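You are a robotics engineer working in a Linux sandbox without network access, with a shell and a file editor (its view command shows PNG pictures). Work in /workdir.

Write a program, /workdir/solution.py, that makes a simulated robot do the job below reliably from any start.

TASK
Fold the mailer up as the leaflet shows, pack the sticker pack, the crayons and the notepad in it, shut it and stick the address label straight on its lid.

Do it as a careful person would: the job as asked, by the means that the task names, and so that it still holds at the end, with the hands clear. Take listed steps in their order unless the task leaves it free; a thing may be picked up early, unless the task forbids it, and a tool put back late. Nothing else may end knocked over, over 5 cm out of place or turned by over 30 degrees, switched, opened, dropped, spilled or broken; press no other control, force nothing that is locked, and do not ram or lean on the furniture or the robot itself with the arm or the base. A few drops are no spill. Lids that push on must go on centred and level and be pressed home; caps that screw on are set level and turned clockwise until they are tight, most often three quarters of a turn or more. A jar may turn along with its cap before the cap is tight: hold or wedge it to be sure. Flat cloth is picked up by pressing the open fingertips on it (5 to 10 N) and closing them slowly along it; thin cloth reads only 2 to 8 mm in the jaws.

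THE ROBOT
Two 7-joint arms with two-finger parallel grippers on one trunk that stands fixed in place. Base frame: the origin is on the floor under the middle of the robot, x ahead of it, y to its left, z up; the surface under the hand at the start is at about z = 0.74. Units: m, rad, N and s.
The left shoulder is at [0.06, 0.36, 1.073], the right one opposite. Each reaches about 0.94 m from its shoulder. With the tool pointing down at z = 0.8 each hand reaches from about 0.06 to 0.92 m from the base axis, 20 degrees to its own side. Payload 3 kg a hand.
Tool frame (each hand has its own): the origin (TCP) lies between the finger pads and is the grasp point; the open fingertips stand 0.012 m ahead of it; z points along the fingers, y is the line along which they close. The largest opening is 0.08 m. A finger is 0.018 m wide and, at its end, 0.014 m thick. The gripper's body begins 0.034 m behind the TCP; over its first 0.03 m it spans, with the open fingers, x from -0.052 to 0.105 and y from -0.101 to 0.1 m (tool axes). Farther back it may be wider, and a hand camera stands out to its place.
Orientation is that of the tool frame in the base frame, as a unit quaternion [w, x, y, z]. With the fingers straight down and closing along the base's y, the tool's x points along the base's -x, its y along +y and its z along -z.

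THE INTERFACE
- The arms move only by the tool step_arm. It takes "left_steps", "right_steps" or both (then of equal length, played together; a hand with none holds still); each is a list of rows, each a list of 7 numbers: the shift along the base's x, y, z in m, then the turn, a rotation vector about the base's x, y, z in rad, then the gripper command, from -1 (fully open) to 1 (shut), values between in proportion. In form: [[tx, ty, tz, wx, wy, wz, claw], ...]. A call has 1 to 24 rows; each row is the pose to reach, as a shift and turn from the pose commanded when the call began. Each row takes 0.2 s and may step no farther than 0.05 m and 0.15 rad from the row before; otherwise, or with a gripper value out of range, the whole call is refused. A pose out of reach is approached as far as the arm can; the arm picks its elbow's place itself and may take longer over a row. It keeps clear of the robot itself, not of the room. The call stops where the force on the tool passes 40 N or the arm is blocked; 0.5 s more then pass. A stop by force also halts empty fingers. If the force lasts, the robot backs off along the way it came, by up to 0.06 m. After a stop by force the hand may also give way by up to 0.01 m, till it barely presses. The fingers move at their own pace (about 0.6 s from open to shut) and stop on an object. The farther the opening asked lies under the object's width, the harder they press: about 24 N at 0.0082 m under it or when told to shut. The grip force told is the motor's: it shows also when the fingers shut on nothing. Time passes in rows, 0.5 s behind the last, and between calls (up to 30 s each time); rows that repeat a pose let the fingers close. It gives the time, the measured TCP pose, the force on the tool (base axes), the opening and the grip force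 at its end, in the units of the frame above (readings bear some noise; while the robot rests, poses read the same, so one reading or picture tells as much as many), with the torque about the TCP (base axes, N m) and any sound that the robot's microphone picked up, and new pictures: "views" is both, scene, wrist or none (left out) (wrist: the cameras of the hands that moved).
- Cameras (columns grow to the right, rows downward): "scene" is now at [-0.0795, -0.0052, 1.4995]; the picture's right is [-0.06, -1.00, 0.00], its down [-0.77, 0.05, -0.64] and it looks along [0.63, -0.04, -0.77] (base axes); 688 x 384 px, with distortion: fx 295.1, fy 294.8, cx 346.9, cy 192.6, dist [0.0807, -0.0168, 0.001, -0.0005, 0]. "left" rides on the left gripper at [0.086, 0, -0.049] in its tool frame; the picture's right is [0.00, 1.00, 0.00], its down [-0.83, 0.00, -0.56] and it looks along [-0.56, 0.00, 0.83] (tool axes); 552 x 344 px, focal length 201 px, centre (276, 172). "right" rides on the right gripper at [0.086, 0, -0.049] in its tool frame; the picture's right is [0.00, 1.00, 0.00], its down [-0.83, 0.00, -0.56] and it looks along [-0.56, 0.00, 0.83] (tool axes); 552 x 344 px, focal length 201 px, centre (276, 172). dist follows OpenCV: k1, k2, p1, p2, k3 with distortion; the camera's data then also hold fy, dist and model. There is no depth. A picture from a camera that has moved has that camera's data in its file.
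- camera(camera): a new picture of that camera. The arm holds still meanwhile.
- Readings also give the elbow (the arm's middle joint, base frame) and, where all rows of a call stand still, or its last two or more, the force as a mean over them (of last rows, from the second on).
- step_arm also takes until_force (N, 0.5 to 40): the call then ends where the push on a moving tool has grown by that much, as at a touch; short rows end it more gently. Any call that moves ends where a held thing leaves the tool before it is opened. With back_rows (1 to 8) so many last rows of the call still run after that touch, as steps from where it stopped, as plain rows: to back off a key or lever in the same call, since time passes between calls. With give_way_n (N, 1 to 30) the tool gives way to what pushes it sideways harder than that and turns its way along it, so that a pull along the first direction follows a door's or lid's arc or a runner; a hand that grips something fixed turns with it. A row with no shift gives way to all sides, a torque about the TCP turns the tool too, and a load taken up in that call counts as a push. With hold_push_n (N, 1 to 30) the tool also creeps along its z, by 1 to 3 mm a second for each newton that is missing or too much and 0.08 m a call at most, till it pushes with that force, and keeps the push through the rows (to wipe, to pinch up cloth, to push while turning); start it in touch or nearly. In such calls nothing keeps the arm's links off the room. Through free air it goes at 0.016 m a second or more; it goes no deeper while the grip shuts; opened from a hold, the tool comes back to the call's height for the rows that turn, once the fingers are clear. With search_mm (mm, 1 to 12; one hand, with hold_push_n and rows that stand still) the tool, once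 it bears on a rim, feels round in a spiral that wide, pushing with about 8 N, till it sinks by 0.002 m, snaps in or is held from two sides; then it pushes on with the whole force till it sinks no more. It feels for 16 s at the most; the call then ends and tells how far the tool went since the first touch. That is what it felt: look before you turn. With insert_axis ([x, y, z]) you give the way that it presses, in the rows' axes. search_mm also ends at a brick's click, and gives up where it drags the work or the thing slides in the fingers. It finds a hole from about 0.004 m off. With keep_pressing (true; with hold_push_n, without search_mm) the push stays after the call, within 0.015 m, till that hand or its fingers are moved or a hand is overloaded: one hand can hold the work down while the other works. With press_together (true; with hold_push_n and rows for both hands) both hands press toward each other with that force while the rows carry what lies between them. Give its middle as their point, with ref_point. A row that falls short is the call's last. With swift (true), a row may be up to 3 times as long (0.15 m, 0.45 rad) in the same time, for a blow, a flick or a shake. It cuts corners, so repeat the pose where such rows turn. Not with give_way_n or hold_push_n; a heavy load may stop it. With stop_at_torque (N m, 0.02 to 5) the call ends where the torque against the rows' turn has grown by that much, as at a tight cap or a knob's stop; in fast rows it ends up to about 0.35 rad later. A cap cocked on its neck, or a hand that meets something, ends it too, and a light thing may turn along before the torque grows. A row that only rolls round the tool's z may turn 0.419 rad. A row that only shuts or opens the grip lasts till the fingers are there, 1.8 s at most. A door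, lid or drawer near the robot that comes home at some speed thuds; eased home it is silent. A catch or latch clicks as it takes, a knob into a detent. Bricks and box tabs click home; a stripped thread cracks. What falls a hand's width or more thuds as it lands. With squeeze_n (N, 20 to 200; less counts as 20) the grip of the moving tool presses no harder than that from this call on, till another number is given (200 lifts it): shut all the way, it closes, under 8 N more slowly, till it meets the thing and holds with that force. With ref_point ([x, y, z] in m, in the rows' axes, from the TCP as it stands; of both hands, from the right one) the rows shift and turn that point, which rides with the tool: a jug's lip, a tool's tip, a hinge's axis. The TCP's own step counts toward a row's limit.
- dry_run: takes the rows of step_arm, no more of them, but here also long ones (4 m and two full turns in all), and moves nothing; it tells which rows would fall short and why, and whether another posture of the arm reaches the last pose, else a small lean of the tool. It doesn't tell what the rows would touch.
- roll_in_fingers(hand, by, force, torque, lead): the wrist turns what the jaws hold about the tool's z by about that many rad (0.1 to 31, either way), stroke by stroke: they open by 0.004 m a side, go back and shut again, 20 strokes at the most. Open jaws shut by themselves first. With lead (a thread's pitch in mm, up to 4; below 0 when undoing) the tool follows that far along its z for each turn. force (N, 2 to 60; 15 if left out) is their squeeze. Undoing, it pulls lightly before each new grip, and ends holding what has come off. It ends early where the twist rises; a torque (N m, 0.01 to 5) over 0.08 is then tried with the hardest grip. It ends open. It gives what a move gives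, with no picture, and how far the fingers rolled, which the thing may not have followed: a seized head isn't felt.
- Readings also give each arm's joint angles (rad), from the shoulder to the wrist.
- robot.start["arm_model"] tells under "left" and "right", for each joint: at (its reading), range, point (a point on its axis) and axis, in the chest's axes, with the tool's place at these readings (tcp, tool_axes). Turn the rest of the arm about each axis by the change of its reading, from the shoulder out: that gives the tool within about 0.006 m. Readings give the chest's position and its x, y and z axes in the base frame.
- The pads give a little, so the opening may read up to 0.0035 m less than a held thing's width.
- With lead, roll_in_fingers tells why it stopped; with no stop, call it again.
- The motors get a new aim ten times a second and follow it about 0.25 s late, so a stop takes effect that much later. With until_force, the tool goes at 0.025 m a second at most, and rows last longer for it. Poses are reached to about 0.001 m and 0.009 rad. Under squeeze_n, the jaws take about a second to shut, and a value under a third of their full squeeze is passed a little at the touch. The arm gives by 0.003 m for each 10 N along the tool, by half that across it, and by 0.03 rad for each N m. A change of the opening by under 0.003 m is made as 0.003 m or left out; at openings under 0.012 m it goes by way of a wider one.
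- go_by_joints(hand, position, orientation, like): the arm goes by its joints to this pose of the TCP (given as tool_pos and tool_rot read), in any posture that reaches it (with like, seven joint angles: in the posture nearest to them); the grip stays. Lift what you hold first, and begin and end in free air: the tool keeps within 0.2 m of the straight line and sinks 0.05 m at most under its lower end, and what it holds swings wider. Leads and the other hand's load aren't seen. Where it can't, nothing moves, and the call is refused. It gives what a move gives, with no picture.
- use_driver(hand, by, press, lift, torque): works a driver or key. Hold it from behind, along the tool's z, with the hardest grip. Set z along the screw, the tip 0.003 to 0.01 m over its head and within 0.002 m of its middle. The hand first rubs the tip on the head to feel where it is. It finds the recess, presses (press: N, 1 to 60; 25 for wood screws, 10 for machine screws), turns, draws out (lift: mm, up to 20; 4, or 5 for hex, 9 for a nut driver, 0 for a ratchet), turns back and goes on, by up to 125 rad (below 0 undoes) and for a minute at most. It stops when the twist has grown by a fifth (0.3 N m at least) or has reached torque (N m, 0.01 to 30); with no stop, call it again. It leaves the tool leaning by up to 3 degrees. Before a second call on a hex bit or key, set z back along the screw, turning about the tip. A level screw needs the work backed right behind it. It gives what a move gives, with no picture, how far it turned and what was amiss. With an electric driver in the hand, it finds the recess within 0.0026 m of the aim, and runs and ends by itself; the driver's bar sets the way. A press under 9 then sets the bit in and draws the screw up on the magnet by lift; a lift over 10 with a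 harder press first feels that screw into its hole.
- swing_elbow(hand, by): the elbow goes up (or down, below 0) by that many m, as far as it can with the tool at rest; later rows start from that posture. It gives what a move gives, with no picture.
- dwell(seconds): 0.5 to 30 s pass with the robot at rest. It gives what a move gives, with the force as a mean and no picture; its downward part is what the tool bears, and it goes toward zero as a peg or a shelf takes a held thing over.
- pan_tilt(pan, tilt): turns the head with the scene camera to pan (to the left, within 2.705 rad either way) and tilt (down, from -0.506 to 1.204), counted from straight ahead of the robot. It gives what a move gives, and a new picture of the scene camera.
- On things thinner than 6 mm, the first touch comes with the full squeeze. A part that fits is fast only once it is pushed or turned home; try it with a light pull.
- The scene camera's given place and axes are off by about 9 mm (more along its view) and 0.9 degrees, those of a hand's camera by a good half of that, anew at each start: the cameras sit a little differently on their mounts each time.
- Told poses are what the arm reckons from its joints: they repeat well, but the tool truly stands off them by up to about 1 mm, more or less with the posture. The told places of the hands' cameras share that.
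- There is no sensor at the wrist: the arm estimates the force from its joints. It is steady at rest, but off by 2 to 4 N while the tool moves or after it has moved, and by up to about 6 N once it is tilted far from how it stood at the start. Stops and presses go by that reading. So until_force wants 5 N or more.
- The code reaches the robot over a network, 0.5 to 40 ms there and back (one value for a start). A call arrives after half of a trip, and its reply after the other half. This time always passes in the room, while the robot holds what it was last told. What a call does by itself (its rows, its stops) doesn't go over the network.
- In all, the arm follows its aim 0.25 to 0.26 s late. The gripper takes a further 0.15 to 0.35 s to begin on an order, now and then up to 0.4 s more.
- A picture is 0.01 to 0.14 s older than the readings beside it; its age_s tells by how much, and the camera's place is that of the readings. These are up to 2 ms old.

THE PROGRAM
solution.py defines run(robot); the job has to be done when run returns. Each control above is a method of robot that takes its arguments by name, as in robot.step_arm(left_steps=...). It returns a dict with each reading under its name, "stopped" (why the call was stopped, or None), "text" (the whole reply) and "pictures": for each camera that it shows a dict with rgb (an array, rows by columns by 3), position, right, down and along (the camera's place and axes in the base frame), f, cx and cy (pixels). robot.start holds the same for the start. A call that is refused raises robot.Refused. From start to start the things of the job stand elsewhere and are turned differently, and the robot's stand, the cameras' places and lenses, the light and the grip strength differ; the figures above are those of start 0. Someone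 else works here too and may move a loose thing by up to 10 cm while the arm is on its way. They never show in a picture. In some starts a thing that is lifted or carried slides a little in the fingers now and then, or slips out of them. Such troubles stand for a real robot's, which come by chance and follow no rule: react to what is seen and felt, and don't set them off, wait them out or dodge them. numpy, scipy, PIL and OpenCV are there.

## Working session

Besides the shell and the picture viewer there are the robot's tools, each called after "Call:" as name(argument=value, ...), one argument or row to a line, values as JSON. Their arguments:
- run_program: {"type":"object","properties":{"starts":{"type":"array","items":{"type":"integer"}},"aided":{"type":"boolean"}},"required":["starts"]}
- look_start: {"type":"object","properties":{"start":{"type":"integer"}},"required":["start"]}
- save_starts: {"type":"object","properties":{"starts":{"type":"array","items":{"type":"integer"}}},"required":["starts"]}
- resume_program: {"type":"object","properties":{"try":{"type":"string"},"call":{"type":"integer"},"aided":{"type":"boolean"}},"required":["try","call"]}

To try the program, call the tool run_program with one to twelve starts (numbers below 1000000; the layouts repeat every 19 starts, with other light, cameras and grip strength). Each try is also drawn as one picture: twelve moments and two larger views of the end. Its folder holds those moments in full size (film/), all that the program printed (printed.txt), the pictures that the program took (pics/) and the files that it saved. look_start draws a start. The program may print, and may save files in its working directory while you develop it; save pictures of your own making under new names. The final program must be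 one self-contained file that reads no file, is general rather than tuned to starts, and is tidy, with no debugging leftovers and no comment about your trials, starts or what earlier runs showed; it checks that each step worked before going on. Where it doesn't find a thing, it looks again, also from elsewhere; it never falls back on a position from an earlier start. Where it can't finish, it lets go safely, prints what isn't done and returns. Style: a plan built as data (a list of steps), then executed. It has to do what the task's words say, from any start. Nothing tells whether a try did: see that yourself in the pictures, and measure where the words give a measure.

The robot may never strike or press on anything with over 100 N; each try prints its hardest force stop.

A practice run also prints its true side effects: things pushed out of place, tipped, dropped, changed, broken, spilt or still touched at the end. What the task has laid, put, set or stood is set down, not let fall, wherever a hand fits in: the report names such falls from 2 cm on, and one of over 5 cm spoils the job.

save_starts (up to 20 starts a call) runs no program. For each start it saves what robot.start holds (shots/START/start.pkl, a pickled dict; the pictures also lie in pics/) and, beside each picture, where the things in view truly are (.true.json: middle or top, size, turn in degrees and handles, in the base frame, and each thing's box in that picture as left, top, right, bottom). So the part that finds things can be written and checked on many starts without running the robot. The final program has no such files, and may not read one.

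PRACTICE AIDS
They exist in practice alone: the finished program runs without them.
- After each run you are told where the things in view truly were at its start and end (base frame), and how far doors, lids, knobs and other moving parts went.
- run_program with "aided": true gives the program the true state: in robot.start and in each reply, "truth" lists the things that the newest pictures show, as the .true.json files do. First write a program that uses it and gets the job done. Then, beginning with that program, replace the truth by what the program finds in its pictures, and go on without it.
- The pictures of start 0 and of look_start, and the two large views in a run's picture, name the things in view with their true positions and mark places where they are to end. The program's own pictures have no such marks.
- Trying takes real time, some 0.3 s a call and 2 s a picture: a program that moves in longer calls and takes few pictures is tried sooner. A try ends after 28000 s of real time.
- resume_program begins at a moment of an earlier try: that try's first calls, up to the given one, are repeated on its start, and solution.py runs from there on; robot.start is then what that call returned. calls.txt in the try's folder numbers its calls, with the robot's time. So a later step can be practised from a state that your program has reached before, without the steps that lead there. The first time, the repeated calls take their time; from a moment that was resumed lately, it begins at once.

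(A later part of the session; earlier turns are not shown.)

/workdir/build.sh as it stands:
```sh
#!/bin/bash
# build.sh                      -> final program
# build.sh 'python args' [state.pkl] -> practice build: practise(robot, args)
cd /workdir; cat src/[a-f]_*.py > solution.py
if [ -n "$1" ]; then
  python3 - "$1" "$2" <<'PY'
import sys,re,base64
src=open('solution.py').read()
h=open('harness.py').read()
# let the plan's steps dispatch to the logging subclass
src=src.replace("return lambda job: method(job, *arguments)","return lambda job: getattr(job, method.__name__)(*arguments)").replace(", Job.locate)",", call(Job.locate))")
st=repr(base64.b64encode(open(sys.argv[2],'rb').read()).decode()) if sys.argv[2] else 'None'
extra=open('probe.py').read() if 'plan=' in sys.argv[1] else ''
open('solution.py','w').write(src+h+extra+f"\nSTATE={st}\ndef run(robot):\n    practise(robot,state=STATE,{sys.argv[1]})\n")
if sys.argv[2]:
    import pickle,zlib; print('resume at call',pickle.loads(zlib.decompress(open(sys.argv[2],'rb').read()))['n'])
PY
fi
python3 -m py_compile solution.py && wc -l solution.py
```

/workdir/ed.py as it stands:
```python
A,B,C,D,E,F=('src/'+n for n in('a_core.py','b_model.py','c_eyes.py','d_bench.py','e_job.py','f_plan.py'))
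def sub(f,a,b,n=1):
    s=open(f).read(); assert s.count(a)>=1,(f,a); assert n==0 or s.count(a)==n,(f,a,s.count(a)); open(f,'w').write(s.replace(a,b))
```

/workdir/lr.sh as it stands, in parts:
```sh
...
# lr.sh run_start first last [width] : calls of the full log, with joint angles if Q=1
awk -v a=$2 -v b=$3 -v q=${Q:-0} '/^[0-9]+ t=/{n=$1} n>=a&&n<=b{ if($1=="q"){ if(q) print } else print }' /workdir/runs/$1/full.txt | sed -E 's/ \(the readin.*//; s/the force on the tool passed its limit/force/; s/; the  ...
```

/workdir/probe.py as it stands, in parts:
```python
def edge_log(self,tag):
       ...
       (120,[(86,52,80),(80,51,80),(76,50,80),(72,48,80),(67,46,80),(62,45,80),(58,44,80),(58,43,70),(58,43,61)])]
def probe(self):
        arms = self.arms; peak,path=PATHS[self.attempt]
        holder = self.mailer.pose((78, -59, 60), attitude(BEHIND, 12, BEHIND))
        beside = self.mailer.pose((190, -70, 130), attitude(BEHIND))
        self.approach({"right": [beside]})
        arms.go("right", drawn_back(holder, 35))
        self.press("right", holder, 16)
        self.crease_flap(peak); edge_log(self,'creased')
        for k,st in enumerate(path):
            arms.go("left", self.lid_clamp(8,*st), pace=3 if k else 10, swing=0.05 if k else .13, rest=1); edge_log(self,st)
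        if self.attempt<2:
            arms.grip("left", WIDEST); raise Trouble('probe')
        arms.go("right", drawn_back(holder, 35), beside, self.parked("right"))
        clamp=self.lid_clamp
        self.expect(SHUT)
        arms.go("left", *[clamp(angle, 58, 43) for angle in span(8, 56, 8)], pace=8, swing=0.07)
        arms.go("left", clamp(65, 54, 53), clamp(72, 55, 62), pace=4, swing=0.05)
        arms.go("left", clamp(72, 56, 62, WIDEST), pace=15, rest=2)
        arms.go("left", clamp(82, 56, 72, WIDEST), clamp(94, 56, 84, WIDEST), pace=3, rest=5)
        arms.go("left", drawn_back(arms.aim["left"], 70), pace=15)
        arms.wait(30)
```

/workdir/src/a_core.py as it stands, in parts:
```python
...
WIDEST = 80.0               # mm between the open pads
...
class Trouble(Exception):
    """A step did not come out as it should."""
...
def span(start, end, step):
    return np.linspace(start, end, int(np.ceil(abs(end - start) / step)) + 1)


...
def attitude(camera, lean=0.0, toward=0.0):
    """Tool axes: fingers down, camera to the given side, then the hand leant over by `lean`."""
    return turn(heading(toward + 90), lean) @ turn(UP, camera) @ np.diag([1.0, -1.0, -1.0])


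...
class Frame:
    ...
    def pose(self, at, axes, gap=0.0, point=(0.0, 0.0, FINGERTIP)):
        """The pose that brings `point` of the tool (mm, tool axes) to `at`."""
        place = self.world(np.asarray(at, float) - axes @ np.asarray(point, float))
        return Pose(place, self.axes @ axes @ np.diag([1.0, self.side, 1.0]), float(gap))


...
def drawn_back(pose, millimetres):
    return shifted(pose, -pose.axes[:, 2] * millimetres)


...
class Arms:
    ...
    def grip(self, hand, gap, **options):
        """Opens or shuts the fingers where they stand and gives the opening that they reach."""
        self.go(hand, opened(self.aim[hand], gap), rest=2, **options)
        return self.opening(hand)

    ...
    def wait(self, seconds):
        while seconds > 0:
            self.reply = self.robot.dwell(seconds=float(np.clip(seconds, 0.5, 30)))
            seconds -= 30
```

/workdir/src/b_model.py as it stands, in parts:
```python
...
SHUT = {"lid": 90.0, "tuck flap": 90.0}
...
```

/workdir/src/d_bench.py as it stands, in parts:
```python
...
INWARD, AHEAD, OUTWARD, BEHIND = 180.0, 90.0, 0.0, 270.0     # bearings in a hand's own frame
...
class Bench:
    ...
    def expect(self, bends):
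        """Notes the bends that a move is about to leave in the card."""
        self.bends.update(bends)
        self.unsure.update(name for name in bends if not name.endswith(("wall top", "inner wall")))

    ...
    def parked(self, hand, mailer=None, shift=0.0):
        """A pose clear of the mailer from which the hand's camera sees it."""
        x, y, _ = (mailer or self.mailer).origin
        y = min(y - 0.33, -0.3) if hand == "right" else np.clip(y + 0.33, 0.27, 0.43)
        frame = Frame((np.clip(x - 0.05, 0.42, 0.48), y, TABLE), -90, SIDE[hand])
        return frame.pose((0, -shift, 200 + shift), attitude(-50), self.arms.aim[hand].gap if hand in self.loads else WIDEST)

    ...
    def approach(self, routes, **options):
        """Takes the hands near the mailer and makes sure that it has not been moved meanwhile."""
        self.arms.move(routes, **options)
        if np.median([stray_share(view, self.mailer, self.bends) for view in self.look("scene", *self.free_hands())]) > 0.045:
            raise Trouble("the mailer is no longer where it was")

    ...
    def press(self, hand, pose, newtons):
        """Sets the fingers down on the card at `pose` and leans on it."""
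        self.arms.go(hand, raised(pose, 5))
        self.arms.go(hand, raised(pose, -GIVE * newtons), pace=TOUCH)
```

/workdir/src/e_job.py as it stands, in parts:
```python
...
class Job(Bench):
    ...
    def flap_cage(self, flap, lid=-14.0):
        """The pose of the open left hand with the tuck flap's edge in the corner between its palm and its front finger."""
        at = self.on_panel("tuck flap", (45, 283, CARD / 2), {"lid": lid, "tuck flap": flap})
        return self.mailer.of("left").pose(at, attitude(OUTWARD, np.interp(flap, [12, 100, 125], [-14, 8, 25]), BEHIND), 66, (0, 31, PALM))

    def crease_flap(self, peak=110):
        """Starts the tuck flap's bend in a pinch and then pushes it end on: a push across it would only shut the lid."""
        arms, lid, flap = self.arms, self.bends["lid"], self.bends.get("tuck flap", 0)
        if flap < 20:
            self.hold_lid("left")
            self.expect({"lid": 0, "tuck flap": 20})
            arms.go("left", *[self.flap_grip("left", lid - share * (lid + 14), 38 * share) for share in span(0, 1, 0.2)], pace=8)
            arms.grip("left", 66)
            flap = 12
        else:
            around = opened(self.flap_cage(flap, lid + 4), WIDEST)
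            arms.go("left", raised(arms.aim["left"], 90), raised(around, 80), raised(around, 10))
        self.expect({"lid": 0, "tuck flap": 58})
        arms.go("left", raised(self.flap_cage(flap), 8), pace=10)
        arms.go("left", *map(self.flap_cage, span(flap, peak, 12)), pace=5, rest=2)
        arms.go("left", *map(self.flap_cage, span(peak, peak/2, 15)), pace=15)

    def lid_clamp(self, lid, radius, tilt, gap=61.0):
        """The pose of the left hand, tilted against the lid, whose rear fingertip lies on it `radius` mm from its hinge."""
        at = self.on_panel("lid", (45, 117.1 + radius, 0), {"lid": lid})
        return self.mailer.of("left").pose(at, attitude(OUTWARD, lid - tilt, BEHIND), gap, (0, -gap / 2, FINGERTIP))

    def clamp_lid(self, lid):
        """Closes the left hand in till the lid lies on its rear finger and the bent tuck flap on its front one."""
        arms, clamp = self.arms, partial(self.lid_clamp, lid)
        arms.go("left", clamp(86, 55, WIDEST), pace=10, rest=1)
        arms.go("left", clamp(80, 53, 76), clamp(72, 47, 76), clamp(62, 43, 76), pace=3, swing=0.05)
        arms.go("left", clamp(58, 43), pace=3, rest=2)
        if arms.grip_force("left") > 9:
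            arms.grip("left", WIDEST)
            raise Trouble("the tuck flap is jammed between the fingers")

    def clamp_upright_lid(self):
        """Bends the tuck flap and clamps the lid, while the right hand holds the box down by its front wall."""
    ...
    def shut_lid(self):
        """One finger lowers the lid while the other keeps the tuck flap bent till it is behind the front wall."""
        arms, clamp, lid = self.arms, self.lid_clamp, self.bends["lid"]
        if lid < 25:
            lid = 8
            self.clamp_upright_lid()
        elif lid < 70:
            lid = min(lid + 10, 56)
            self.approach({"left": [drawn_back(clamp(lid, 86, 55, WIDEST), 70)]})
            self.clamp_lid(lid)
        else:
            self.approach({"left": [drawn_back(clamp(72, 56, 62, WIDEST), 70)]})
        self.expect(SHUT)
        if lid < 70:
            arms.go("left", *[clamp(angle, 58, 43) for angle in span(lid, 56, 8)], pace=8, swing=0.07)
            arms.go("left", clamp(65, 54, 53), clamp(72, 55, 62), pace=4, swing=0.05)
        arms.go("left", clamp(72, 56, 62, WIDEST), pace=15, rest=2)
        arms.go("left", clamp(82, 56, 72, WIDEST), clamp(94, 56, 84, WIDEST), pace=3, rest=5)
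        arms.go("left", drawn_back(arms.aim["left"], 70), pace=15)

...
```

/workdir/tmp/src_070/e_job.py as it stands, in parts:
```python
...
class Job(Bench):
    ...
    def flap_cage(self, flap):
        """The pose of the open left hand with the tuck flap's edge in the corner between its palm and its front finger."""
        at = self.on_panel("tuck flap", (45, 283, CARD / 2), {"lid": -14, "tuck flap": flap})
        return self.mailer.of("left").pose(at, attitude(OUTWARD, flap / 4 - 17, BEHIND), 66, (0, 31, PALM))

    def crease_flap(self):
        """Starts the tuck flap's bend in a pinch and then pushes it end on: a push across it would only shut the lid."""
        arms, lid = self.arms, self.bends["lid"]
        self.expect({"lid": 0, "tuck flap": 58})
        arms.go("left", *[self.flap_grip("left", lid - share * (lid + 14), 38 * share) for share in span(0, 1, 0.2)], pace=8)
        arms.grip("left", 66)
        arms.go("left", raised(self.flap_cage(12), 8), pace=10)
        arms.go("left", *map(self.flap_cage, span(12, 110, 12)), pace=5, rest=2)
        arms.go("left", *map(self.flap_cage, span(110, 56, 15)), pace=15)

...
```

Call:
resume_program(
  try="070_start52",
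  call=418,
  aided=true,
)

```text
start 52: the program ran to its end; ended at 783 s after 163 calls; force stops 0; side effects: none; picture: runs/072_start52/film.png
truly, at the start (base frame, m): mailer middle [0.426, -0.086, 0.741], turned -104.0 degrees; sticker pack middle [0.486, 0.302, 0.752], turned 119.0 degrees; mailer inside top [0.43, -0.087, 0.743], turned -104.0 degrees; crayons middle [0.417, 0.265, 0.753], turned 120.0 degrees; notepad middle [0.557, 0.341, 0.752], turned 117.0 degrees; address label middle [0.556, -0.342, 0.815], turned -84.0 degrees; order tray middle [0.485, 0.302, 0.745], turned 119.0 degrees; mailer back wall middle [0.512, -0.107, 0.741], turned to -0.0 degrees (shut 90.0, open 0.0); mailer lid middle [0.595, -0.128, 0.741], turned to -0.0 degrees (shut 90.0, open 0.0); mailer right back ear middle [0.481, -0.224, 0.741], turned to 0.0 degrees (shut 90.0, open 0.0); mailer right lid wing middle [0.571, -0.233, 0.741], turned to 0.0 degrees (shut 90.0, open 0.0); mailer right outer wall middle [0.395, -0.21, 0.741], turned to -0.0 degrees (shut 90.0, open 0.0); mailer left back ear middle [0.539, 0.011, 0.741], turned to 0.0 degrees (shut 90.0, open 0.0); mailer left inner wall middle [0.472, 0.1, 0.741], turned to 0.0 degrees (shut 90.0, open 0.0); mailer left lid wing middle [0.622, -0.023, 0.741], turned to 0.0 degrees (shut 90.0, open 0.0); mailer right wall top middle [0.388, -0.241, 0.741], turned to 0.0 degrees (shut 90.0, open 0.0)
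truly, at the end (base frame, m): address label middle [0.556, -0.342, 0.815], turned -84.0 degrees; order tray middle [0.532, 0.315, 0.745], turned 131.0 degrees; label feeder middle [0.597, -0.338, 0.777], turned -84.0 degrees; mailer left wall top middle [0.438, 0.047, 0.8], turned to 89.0 degrees (shut 90.0, open 0.0); mailer right wall top middle [0.476, -0.139, 0.8], turned to 89.2 degrees (shut 90.0, open 0.0); mailer left outer wall middle [0.438, 0.051, 0.771], turned to 89.5 degrees (shut 90.0, open 0.0); mailer left inner wall middle [0.439, 0.044, 0.771], turned to 90.3 degrees (shut 90.0, open 0.0); mailer left lid wing middle [0.44, 0.04, 0.776], turned to 88.9 degrees (shut 90.0, open 0.0); mailer right outer wall middle [0.476, -0.143, 0.771], turned to 89.5 degrees (shut 90.0, open 0.0); mailer right inner wall middle [0.475, -0.136, 0.771], turned to 90.1 degrees (shut 90.0, open 0.0); mailer lid middle [0.457, -0.046, 0.797], turned to 91.2 degrees (shut 90.0, open 0.0); mailer front wall middle [0.399, -0.058, 0.77], turned to 89.2 degrees (shut 90.0, open 0.0)
truly, parts that move: mailer back wall turns from 90 (shut) to 0 (open) degrees: -0 at the start, -0 to 91.3 on the way, 91.1 at the end; mailer lid turns from 90 (shut) to 0 (open) degrees: -0 at the start, -7.5 to 91.2 on the way, 91.2 at the end; mailer right back ear turns from 90 (shut) to 0 (open) degrees: 0 at the start, 0 to 0 on the way, 0 at the end; mailer right lid wing turns from 90 (shut) to 0 (open) degrees: 0 at the start, 0 to 88.9 on the way, 88.9 at the end; mailer right outer wall turns from 90 (shut) to 0 (open) degrees: -0 at the start, -0 to 89.5 on the way, 89.5 at the end; mailer left back ear turns from 90 (shut) to 0 (open) degrees: 0 at the start, 0 to 89.5 on the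 way, 89.5 at the end; mailer left inner wall turns from 90 (shut) to 0 (open) degrees: 0 at the start, 0 to 90.3 on the way, 90.3 at the end; mailer left lid wing turns from 90 (shut) to 0 (open) degrees: 0 at the start, 0 to 88.9 on the way, 88.9 at the end
shut the lid: probe
shut the lid: probe
```

```bash
cd /workdir; cat runs/072_start52/log.txt | sed -E 's/ \(the readin.*//; s/; the commanded.*//; s/ (cray|note|stic)\[[^]]*\]//g' | cut -c1-190
```

```text
== 0 shut the lid (call 418, t=0)
   creased o65.9 g0 bw88 L-5 TF52 hinge 37,11 edge 75,45 th 48 M0,2,1
   (86, 55, 80) o79.9 g0 bw91 L8 TF51 hinge 25,15 edge 74,0 th 107 M0,2,2
   (83, 54, 78) o79.8 g1 bw91 L8 TF51 hinge 28,18 edge 77,4 th 106 M0,2,1
   (80, 53, 76) o77.2 g6 bw91 L6 TF55 hinge 27,20 edge 76,5 th 107 M0,2,1
450 t=617  l -45,23,162 F 1,-1,2 o75.5 g3 | r 78,-59,59 F -0,1,0 o0.0 g16 stopped in row 3 (left hand): the held thing left the tool
   (76, 50, 76) o75.5 g2 bw92 L4 TF66 hinge 28,23 edge 75,3 th 113 M-1,1,1
   (72, 47, 76) o77.0 g2 bw92 L2 TF76 hinge 32,31 edge 76,6 th 119 M-2,-1,1
   (67, 45, 76) o74.7 g4 bw92 L2 TF83 hinge 31,34 edge 74,6 th 123 M-2,-1,1
   (62, 43, 76) o74.2 g3 bw92 L2 TF90 hinge 34,38 edge 74,6 th 130 M-2,-1,1
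459 t=624  l -46,28,140 F 2,-3,3 o68.3 | r 78,-60,59 F -1,-0,-1 o0.0 g15 stopped in row 3 (left hand): the held thing left the tool
   (60, 43, 68) o68.4 g1 bw90 L-1 TF102 hinge 31,43 edge 67,7 th 135 M-3,-3,1
   (58, 43, 61) o62.3 g7 bw92 L-5 TF110 hinge 29,45 edge 61,6 th 140 M-4,-3,1
  TROUBLE probe
  #480 t=649 at 0.465,-0.035,6 [0.93] TF:57 L:1 BW:88 || M[0,2,1 y0.0 t0] LIWn=90 LLW=88 LOW=90 LWT=89 RFE=90 RIWn=90 RLW=88 ROW=90 RWT=89
== 0 shut the lid (call 480, t=649, AGAIN)
   creased o66.0 g1 bw89 L-6 TF54 hinge 37,11 edge 77,44 th 50 M0,2,1
   (86, 55, 80) o80.0 g0 bw92 L7 TF54 hinge 25,13 edge 73,-4 th 110 M0,2,1
   (80, 53, 80) o80.0 g0 bw92 L7 TF54 hinge 29,18 edge 78,3 th 108 M0,2,1
   (76, 51, 80) o80.0 g0 bw92 L6 TF58 hinge 31,23 edge 80,6 th 109 M0,2,1
   (72, 49, 80) o80.0 g1 bw92 L6 TF65 hinge 32,26 edge 79,6 th 113 M0,2,1
   (67, 47, 80) o80.0 g0 bw92 L6 TF72 hinge 34,31 edge 80,6 th 118 M0,2,1
   (62, 45, 80) o80.0 g1 bw92 L6 TF81 hinge 37,36 edge 79,7 th 125 M0,2,1
   (58, 44, 80) o80.0 g0 bw92 L6 TF86 hinge 39,39 edge 79,7 th 129 M0,2,1
   (58, 43, 70) o71.1 g7 bw92 L1 TF101 hinge 35,45 edge 70,8 th 137 M-1,-0,2
512 t=679  l -45,27,136 F 1,-2,2 o61.6 | r 78,-59,60 F -1,-2,2 o0.0 g17 stopped in row 3 (left hand): the held thing left the tool
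   (58, 43, 61) o61.7 g1 bw90 L4 TF112 hinge 38,42 edge 62,-3 th 151 M-1,-2,1
  TROUBLE probe
  #530 t=700 at 0.461,-0.047,10 [0.9] TF:67 L:1 BW:90 || M[0,1,1 y-0.1 t0] LIWn=90 LLW=88 LOW=90 LWT=89 RFE=90 RIWn=90 RLW=88 ROW=90 RWT=89
== 0 shut the lid (call 530, t=700, AGAIN)
   creased o65.8 g1 bw88 L-7 TF60 hinge 34,14 edge 75,45 th 54 M0,1,1
   (86, 52, 80) o79.9 g1 bw91 L7 TF59 hinge 24,17 edge 72,-1 th 110 M0,1,1
   (80, 51, 80) o79.8 g0 bw91 L7 TF59 hinge 28,21 edge 77,4 th 109 M0,1,1
   (76, 50, 80) o80.0 g1 bw91 L6 TF60 hinge 30,24 edge 79,8 th 109 M0,1,1
   (72, 48, 80) o80.0 g0 bw91 L6 TF66 hinge 32,28 edge 79,8 th 113 M0,1,1
   (67, 46, 80) o80.0 g1 bw91 L6 TF74 hinge 33,33 edge 78,8 th 119 M0,1,1
   (62, 45, 80) o80.0 g0 bw92 L6 TF81 hinge 38,35 edge 80,5 th 125 M0,1,1
   (58, 44, 80) o80.0 g1 bw92 L6 TF86 hinge 41,39 edge 80,6 th 130 M0,1,1
   (58, 43, 70) o70.4 g8 bw91 L0 TF102 hinge 33,46 edge 68,9 th 137 M-1,-2,2
562 t=731  l -45,24,137 F 0,-1,2 o66.1 | r 78,-59,60 F 0,-3,0 o0.0 g16 stopped in row 1 (left hand): the held thing left the tool
   (58, 43, 61) o59.7 g1 bw91 L4 TF115 hinge 38,42 edge 60,-4 th 155 M-1,-2,1
  #581 t=783 at 0.456,-0.046,11 [0.95] TF:93 L:87 BW:90 || bw~90 FW=89 LIWn=90 LLW=89 LOW=90 LWT=89 L=91 RIWn=90 RLW=89 ROW=90 RWT=89
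END call 581 t=783 []
```

```bash
cd /workdir && python3 - <<'EOF'
exec(open('ed.py').read())
sub(E,"attitude(OUTWARD, np.interp(flap, [12, 100, 125], [-14, 8, 25]), BEHIND), 66","attitude(OUTWARD, flap / 4 - 17, BEHIND), 66")
sub(E,"def crease_flap(self, peak=110):","def crease_flap(self):")
sub(E,"span(flap, peak, 12)","span(flap, 112, 12)")
sub(E,"span(peak, peak/2, 15)","span(112, 56, 15)")
sub(E,'''        arms.go("left", clamp(86, 55, WIDEST), pace=10, rest=1)
        arms.go("left", clamp(80, 53, 76), clamp(72, 47, 76), clamp(62, 43, 76), pace=3, swing=0.05)
''','''        arms.go("left", clamp(86, 54, WIDEST), pace=10, rest=1)
        arms.go("left", clamp(76, 50, WIDEST), clamp(62, 45, WIDEST), clamp(52, 46, WIDEST), pace=3, swing=0.05)
''')
sub(E,"drawn_back(clamp(lid, 86, 55, WIDEST), 70)","drawn_back(clamp(lid, 86, 54, WIDEST), 70)")
s=open('probe.py').read()
s=s[:s.index('PATHS=')]+'''
def probe(self):
        arms = self.arms; clamp=self.lid_clamp
        def go(hand,*poses,_g=arms.go,**k):
            r=_g(hand,*poses,**k)
            if hand=='left' and sys._getframe(1).f_code.co_name in('clamp_lid','shut_lid'): edge_log(self,sys._getframe(1).f_lineno)
            return r
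        if 'go' not in arms.__dict__: arms.go=go
        if self.attempt: return self.shut_lid()
        self.clamp_upright_lid()
        self.expect(SHUT)
        arms.go("left", *[clamp(angle, 58, 43) for angle in span(8, 48, 8)], pace=8, swing=0.07)
        arms.go("left", clamp(48, 70, 60, WIDEST), clamp(48, 80, 75, WIDEST),pace=6, rest=2)
        arms.go("left", clamp(70, 80, 85, WIDEST), clamp(80, 80, 90, WIDEST), pace=3, rest=5)
        arms.go("left", drawn_back(arms.aim["left"], 90), pace=15)
'''
open('probe.py','w').write(s)
EOF
./build.sh "tries=3,soft=False,plan=[PLAN[15]._replace(action=probe)]" runs/070_start52/state15.pkl
```

```text
resume at call 418
1733 solution.py
```

Call:
resume_program(
  try="070_start52",
  call=418,
  aided=true,
)

```text
start 52: the program ran to its end; ended at 714 s after 116 calls; force stops 0; side effects: none; picture: runs/073_start52/film.png
truly, at the start (base frame, m): mailer middle [0.426, -0.086, 0.741], turned -104.0 degrees; sticker pack middle [0.486, 0.302, 0.752], turned 119.0 degrees; mailer inside top [0.43, -0.087, 0.743], turned -104.0 degrees; crayons middle [0.417, 0.265, 0.753], turned 120.0 degrees; notepad middle [0.557, 0.341, 0.752], turned 117.0 degrees; address label middle [0.556, -0.342, 0.815], turned -84.0 degrees; order tray middle [0.485, 0.302, 0.745], turned 119.0 degrees; mailer back wall middle [0.512, -0.107, 0.741], turned to -0.0 degrees (shut 90.0, open 0.0); mailer lid middle [0.595, -0.128, 0.741], turned to -0.0 degrees (shut 90.0, open 0.0); mailer right back ear middle [0.481, -0.224, 0.741], turned to 0.0 degrees (shut 90.0, open 0.0); mailer right lid wing middle [0.571, -0.233, 0.741], turned to 0.0 degrees (shut 90.0, open 0.0); mailer right outer wall middle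 [0.395, -0.21, 0.741], turned to -0.0 degrees (shut 90.0, open 0.0); mailer left back ear middle [0.539, 0.011, 0.741], turned to 0.0 degrees (shut 90.0, open 0.0); mailer left inner wall middle [0.472, 0.1, 0.741], turned to 0.0 degrees (shut 90.0, open 0.0); mailer left lid wing middle [0.622, -0.023, 0.741], turned to 0.0 degrees (shut 90.0, open 0.0); mailer right wall top middle [0.388, -0.241, 0.741], turned to 0.0 degrees (shut 90.0, open 0.0)
truly, at the end (base frame, m): mailer middle [0.445, -0.024, 0.741], turned -80.0 degrees; sticker pack middle [0.453, -0.063, 0.751], turned -170.0 degrees; crayons middle [0.439, 0.018, 0.752], turned -170.0 degrees; notepad middle [0.452, -0.063, 0.768], turned -170.0 degrees; address label middle [0.556, -0.342, 0.815], turned -84.0 degrees; order tray middle [0.532, 0.315, 0.745], turned 131.0 degrees; label feeder middle [0.597, -0.338, 0.777], turned -84.0 degrees; mailer left lid wing middle [0.428, 0.062, 0.82], turned to 88.4 degrees (shut 90.0, open 0.0); mailer left wall top middle [0.428, 0.069, 0.8], turned to 88.5 degrees (shut 90.0, open 0.0); mailer right lid wing middle [0.459, -0.111, 0.82], turned to 88.6 degrees (shut 90.0, open 0.0); mailer right wall top middle [0.461, -0.118, 0.8], turned to 89.0 degrees (shut 90.0, open 0.0); mailer left outer wall middle [0.428, 0.073, 0.771], turned to 89.5 degrees (shut 90.0, open 0.0); mailer right front ear middle [0.429, -0.124, 0.769], turned to 89.5 degrees (shut 90.0, open 0.0); mailer left inner wall middle [0.429, 0.066, 0.771], turned to 90.8 degrees (shut 90.0, open 0.0); mailer right outer wall middle [0.462, -0.122, 0.771], turned to 89.5 degrees (shut 90.0, open 0.0); mailer right inner wall middle [0.46, -0.115, 0.771], turned to 90.3 degrees (shut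 90.0, open 0.0)
truly, parts that move: mailer back wall turns from 90 (shut) to 0 (open) degrees: -0 at the start, -0 to 91.3 on the way, 91.3 at the end; mailer lid turns from 90 (shut) to 0 (open) degrees: -0 at the start, -7.3 to 86.4 on the way, 49.2 at the end; mailer right back ear turns from 90 (shut) to 0 (open) degrees: 0 at the start, 0 to 0 on the way, 0 at the end; mailer right lid wing turns from 90 (shut) to 0 (open) degrees: 0 at the start, 0 to 88.8 on the way, 88.6 at the end; mailer right outer wall turns from 90 (shut) to 0 (open) degrees: -0 at the start, -0 to 89.5 on the way, 89.5 at the end; mailer left back ear turns from 90 (shut) to 0 (open) degrees: 0 at the start, 0 to 89.5 on the way, 89.5 at the end; mailer left inner wall turns from 90 (shut) to 0 (open) degrees: 0 at the start, 0 to 90.8 on the way, 90.8 at the end; mailer left lid wing turns from 90 (shut) to 0 (open) degrees: 0 at the start, 0 to 88.8 on the way, 88.4 at the end
shut the lid: the tuck flap stands at only 66 degrees
shut the lid: the tuck flap is jammed between the fingers
shut the lid: the tuck flap stands at only 59 degrees
```

```bash
cd /workdir; cat runs/073_start52/log.txt | sed -E 's/ \(the readin.*//; s/; the commanded.*//; s/ (cray|note|stic)\[[^]]*\]//g' | cut -c1-190
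```

```text
== 0 shut the lid (call 418, t=0)
   1371 o79.9 g0 bw91 L8 TF52 hinge 24,15 edge 73,1 th 106 M0,2,2
   1372 o80.0 g0 bw91 L4 TF89 hinge 40,43 edge 79,9 th 131 M0,2,1
446 t=617 clamp_lid:1373 l -45,28,136 F 0,-3,3 o61.4 | r 78,-58,59 F 0,1,0 o0.0 g15 stopped in row 4 (left hand): the held thing left the tool
   1373 o61.4 g1 bw92 L6 TF111 hinge 41,38 edge 64,-8 th 154 M-1,1,1
  #464 t=642 at 0.429,-0.025,1 [0.88] TF:66 L:30 BW:91 || M[0,2,1 y0.2 t0] LIWn=90 LLW=88 LOW=90 LWT=89 RFE=90 RIWn=90 RLW=88 ROW=90 RWT=89
  TROUBLE the tuck flap stands at only 66 degrees
  #473 t=650 at 0.428,-0.025,1 [0.93] BW:91 L:31 || M[0,3,1 y0.1 t0] LIWn=90 LLW=88 LOW=90 LWT=89 RIWn=90 RLW=88 ROW=90 RWT=89
== 0 shut the lid (call 473, t=650, AGAIN)
   1371 o79.8 g0 bw92 L40 TF66 hinge 25,14 edge 69,-13 th 121 M0,3,1
   1372 o80.0 g1 bw90 L40 TF91 hinge 42,42 edge 79,6 th 135 M0,3,1
   1373 o70.5 g18 bw92 L32 TF99 hinge 33,45 edge 71,10 th 134 M0,3,1
  TROUBLE the tuck flap is jammed between the fingers
  #494 t=671 at 0.429,-0.026,-1 [0.92] BW:94 L:23 || M[-0,2,1 y-0.4 t0] LIWn=91 LLW=88 LOW=90 LWT=89 RFE=90 RIWn=90 RLW=88 ROW=90 RWT=89
== 0 shut the lid (call 494, t=671, AGAIN)
   1371 o78.0 g0 bw91 L43 TF81 hinge 34,-40 edge 42,-90 th 171 M-0,23,1
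   1372 o78.0 g0 bw91 L43 TF81 hinge 63,-10 edge 77,-59 th 163 M1,24,1
   1373 o61.1 g0 bw91 L43 TF81 hinge 59,-11 edge 76,-59 th 160 M1,24,1
   1404 o61.1 g0 bw92 L68 TF73 hinge 40,14 edge 79,-19 th 131 M-0,26,1
   1405 o61.4 g1 bw92 L75 TF66 hinge 39,15 edge 77,-20 th 133 M-1,26,1
   1406 o80.0 g0 bw91 L74 TF66 hinge 42,18 edge 81,-16 th 131 M-1,21,1
   1407 o80.0 g0 bw91 L86 TF49 hinge 45,9 edge 86,-21 th 126 M-1,21,1
   1408 o80.0 g0 bw92 L49 TF58 hinge 15,7 edge 65,-2 th 100 M-2,16,1
  #534 t=714 at 0.443,-0.024,10 [0.91] TF:59 L:49 BW:92 || M[-0,2,1 y-0.1 t0] LIWn=91 LLW=88 LOW=90 LWT=88 RFE=90 RIWn=90 RLW=89 ROW=90 RWT=89 TF=58
  TROUBLE the tuck flap stands at only 59 degrees
END call 534 t=714 ['shut the lid']
```

```bash
cd /workdir && python3 - <<'EOF'
exec(open('ed.py').read())
sub(E,"attitude(OUTWARD, flap / 4 - 17, BEHIND), 66","attitude(OUTWARD, np.interp(flap, [12, 100, 125], [-14, 8, 23]), BEHIND), 66")
sub(E,"def crease_flap(self):","def crease_flap(self, peak=112):")
sub(E,"span(flap, 112, 12)","span(flap, peak, 12)")
sub(E,"span(112, 56, 15)","span(peak, peak/2, 15)")
s=open('probe.py').read()
s=s[:s.index('def probe')]+'''
FACE=[(86,56,80),(78,64,80),(66,62,80),(62,59,78),(58,56,76),(58,51,68),(58,46,61)]
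PATHS=[(108,FACE),(126,FACE)]
def probe(self):
        arms = self.arms; peak,path=PATHS[min(self.attempt,1)]
        holder = self.mailer.pose((78, -59, 60), attitude(BEHIND, 12, BEHIND))
        beside = self.mailer.pose((190, -70, 130), attitude(BEHIND))
        self.approach({"right": [beside]})
        arms.go("right", drawn_back(holder, 35))
        self.press("right", holder, 16)
        self.crease_flap(peak); edge_log(self,'creased')
        for k,st in enumerate(path):
            arms.go("left", self.lid_clamp(8,*st), pace=3 if k else 10, swing=0.05 if k else .13, rest=1); edge_log(self,st)
        if self.attempt<1:
            arms.grip("left", WIDEST); raise Trouble('probe')
        arms.go("right", drawn_back(holder, 35), beside, self.parked("right"))
        clamp=self.lid_clamp
        self.expect(SHUT)
        arms.go("left", *[clamp(angle, 58, 46) for angle in span(8, 56, 8)], pace=8, swing=0.07); edge_log(self,56)
        arms.go("left", clamp(65, 54, 53), pace=4, swing=0.05); edge_log(self,65)
        arms.go("left", clamp(72, 55, 62), pace=4, swing=0.05); edge_log(self,72)
        arms.go("left", clamp(72, 56, 62, WIDEST), pace=15, rest=2); edge_log(self,72)
        arms.go("left", clamp(82, 56, 72, WIDEST), clamp(94, 56, 84, WIDEST), pace=3, rest=5)
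        arms.go("left", drawn_back(arms.aim["left"], 70), pace=15)
        arms.wait(30)
'''
open('probe.py','w').write(s)
EOF
./build.sh "tries=2,soft=False,plan=[PLAN[15]._replace(action=probe)]" runs/070_start52/state15.pkl
```

```text
resume at call 418
1744 solution.py
```

Call:
resume_program(
  try="070_start52",
  call=418,
  aided=true,
)

```text
start 52: the program ran to its end; ended at 726 s after 109 calls; force stops 0; side effects: none; picture: runs/074_start52/film.png
truly, at the start (base frame, m): mailer middle [0.426, -0.086, 0.741], turned -104.0 degrees; sticker pack middle [0.486, 0.302, 0.752], turned 119.0 degrees; mailer inside top [0.43, -0.087, 0.743], turned -104.0 degrees; crayons middle [0.417, 0.265, 0.753], turned 120.0 degrees; notepad middle [0.557, 0.341, 0.752], turned 117.0 degrees; address label middle [0.556, -0.342, 0.815], turned -84.0 degrees; order tray middle [0.485, 0.302, 0.745], turned 119.0 degrees; mailer back wall middle [0.512, -0.107, 0.741], turned to -0.0 degrees (shut 90.0, open 0.0); mailer lid middle [0.595, -0.128, 0.741], turned to -0.0 degrees (shut 90.0, open 0.0); mailer right back ear middle [0.481, -0.224, 0.741], turned to 0.0 degrees (shut 90.0, open 0.0); mailer right lid wing middle [0.571, -0.233, 0.741], turned to 0.0 degrees (shut 90.0, open 0.0); mailer right outer wall middle [0.395, -0.21, 0.741], turned to -0.0 degrees (shut 90.0, open 0.0); mailer left back ear middle [0.539, 0.011, 0.741], turned to 0.0 degrees (shut 90.0, open 0.0); mailer left inner wall middle [0.472, 0.1, 0.741], turned to 0.0 degrees (shut 90.0, open 0.0); mailer left lid wing middle [0.622, -0.023, 0.741], turned to 0.0 degrees (shut 90.0, open 0.0); mailer right wall top middle [0.388, -0.241, 0.741], turned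 to 0.0 degrees (shut 90.0, open 0.0)
truly, at the end (base frame, m): address label middle [0.556, -0.342, 0.815], turned -84.0 degrees; order tray middle [0.532, 0.315, 0.745], turned 131.0 degrees; label feeder middle [0.597, -0.338, 0.777], turned -84.0 degrees; mailer right wall top middle [0.467, -0.135, 0.8], turned to 89.3 degrees (shut 90.0, open 0.0); mailer left wall top middle [0.458, 0.055, 0.8], turned to 89.1 degrees (shut 90.0, open 0.0); mailer right outer wall middle [0.467, -0.138, 0.771], turned to 89.5 degrees (shut 90.0, open 0.0); mailer left outer wall middle [0.458, 0.059, 0.771], turned to 89.5 degrees (shut 90.0, open 0.0); mailer right inner wall middle [0.467, -0.131, 0.771], turned to 90.0 degrees (shut 90.0, open 0.0); mailer left inner wall middle [0.459, 0.052, 0.771], turned to 90.2 degrees (shut 90.0, open 0.0); mailer lid middle [0.463, -0.04, 0.797], turned to 91.3 degrees (shut 90.0, open 0.0); mailer front wall middle [0.403, -0.042, 0.77], turned to 89.3 degrees (shut 90.0, open 0.0)
truly, parts that move: mailer back wall turns from 90 (shut) to 0 (open) degrees: -0 at the start, -0 to 91.3 on the way, 91 at the end; mailer lid turns from 90 (shut) to 0 (open) degrees: -0 at the start, -8 to 91.3 on the way, 91.3 at the end; mailer right back ear turns from 90 (shut) to 0 (open) degrees: 0 at the start, 0 to 0 on the way, 0 at the end; mailer right lid wing turns from 90 (shut) to 0 (open) degrees: 0 at the start, 0 to 88.9 on the way, 88.9 at the end; mailer right outer wall turns from 90 (shut) to 0 (open) degrees: -0 at the start, -0 to 89.5 on the way, 89.5 at the end; mailer left back ear turns from 90 (shut) to 0 (open) degrees: 0 at the start, 0 to 89.5 on the way, 89.5 at the end; mailer left inner wall turns from 90 (shut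) to 0 (open) degrees: 0 at the start, 0 to 90.2 on the way, 90.2 at the end; mailer left lid wing turns from 90 (shut) to 0 (open) degrees: 0 at the start, 0 to 88.9 on the way, 88.9 at the end
shut the lid: probe
```

```bash
cd /workdir; cat runs/074_start52/log.txt | sed -E 's/ \(the readin.*//; s/; the commanded.*//; s/ (cray|note|stic)\[[^]]*\]//g' | cut -c1-190
```

```text
== 0 shut the lid (call 418, t=0)
   creased o65.8 g0 bw88 L-6 TF52 hinge 37,11 edge 76,45 th 48 M0,2,1
   (86, 56, 80) o79.9 g0 bw91 L8 TF51 hinge 25,15 edge 74,0 th 107 M0,2,2
   (78, 64, 80) o79.9 g0 bw91 L8 TF51 hinge 33,15 edge 80,-7 th 116 M0,2,2
   (66, 62, 80) o80.0 g1 bw91 L8 TF59 hinge 44,21 edge 87,-5 th 122 M0,2,1
   (62, 59, 78) o80.0 g0 bw91 L8 TF69 hinge 47,26 edge 87,-7 th 129 M0,2,1
   (58, 56, 76) o77.3 g1 bw91 L8 TF81 hinge 49,30 edge 83,-8 th 138 M0,2,1
   (58, 51, 68) o68.9 g1 bw91 L9 TF94 hinge 47,33 edge 74,-11 th 147 M0,2,1
   (58, 46, 61) o59.7 g1 bw91 L10 TF108 hinge 43,35 edge 63,-12 th 157 M0,2,1
  TROUBLE probe
  #474 t=641 at 0.470,-0.038,3 [0.95] L:3 TF:61 BW:90 || M[-0,2,1 y0.2 t0] LIWn=90 LLW=88 LOW=90 LWT=89 RFE=90 RIWn=90 RLW=88 ROW=90 RWT=89
== 0 shut the lid (call 474, t=641, AGAIN)
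   creased o65.5 g0 bw89 L-6 TF62 hinge 34,16 edge 77,45 th 56 M-0,2,1
   (86, 56, 80) o78.1 g0 bw92 L7 TF59 hinge 24,12 edge 71,-10 th 116 M-0,2,2
   (78, 64, 80) o78.1 g0 bw92 L7 TF59 hinge 33,13 edge 76,-16 th 124 M-0,2,2
   (66, 62, 80) o78.1 g1 bw92 L7 TF60 hinge 44,20 edge 86,-9 th 123 M-0,2,1
   (62, 59, 78) o78.1 g0 bw92 L7 TF70 hinge 47,23 edge 86,-10 th 130 M-0,2,1
   (58, 56, 76) o78.1 g0 bw92 L8 TF81 hinge 50,27 edge 85,-11 th 138 M-0,2,1
   (58, 51, 68) o68.5 g0 bw92 L8 TF95 hinge 47,31 edge 74,-13 th 148 M-0,2,1
   (58, 46, 61) o61.9 g1 bw92 L9 TF106 hinge 45,33 edge 67,-13 th 155 M-0,2,1
508 t=681  l -46,-17,97 F 1,-1,2 o61.8 g2 | r 327,-65,200 F 1,0,-2 o80.0 stopped in row 5 (left hand): the held thing left the tool
   56 o61.1 g1 bw92 L49 TF117 hinge 42,45 edge 61,-3 th 158 M2,-5,1
   65 o61.1 g2 bw91 L57 TF119 hinge 46,45 edge 60,-5 th 164 M2,-5,1
   72 o61.6 g3 bw91 L65 TF116 hinge 53,37 edge 61,-14 th 171 M2,-5,1
   72 o79.8 g1 bw92 L66 TF103 hinge 59,34 edge 75,-15 th 162 M1,-7,1
  #527 t=726 at 0.461,-0.039,3 [0.93] TF:93 L:86 BW:90 || bw~89 FW=89 LIWn=90 LLW=89 LOW=90 LWT=89 L=91 RIWn=90 RLW=89 ROW=90 RWT=89
END call 527 t=726 []
```

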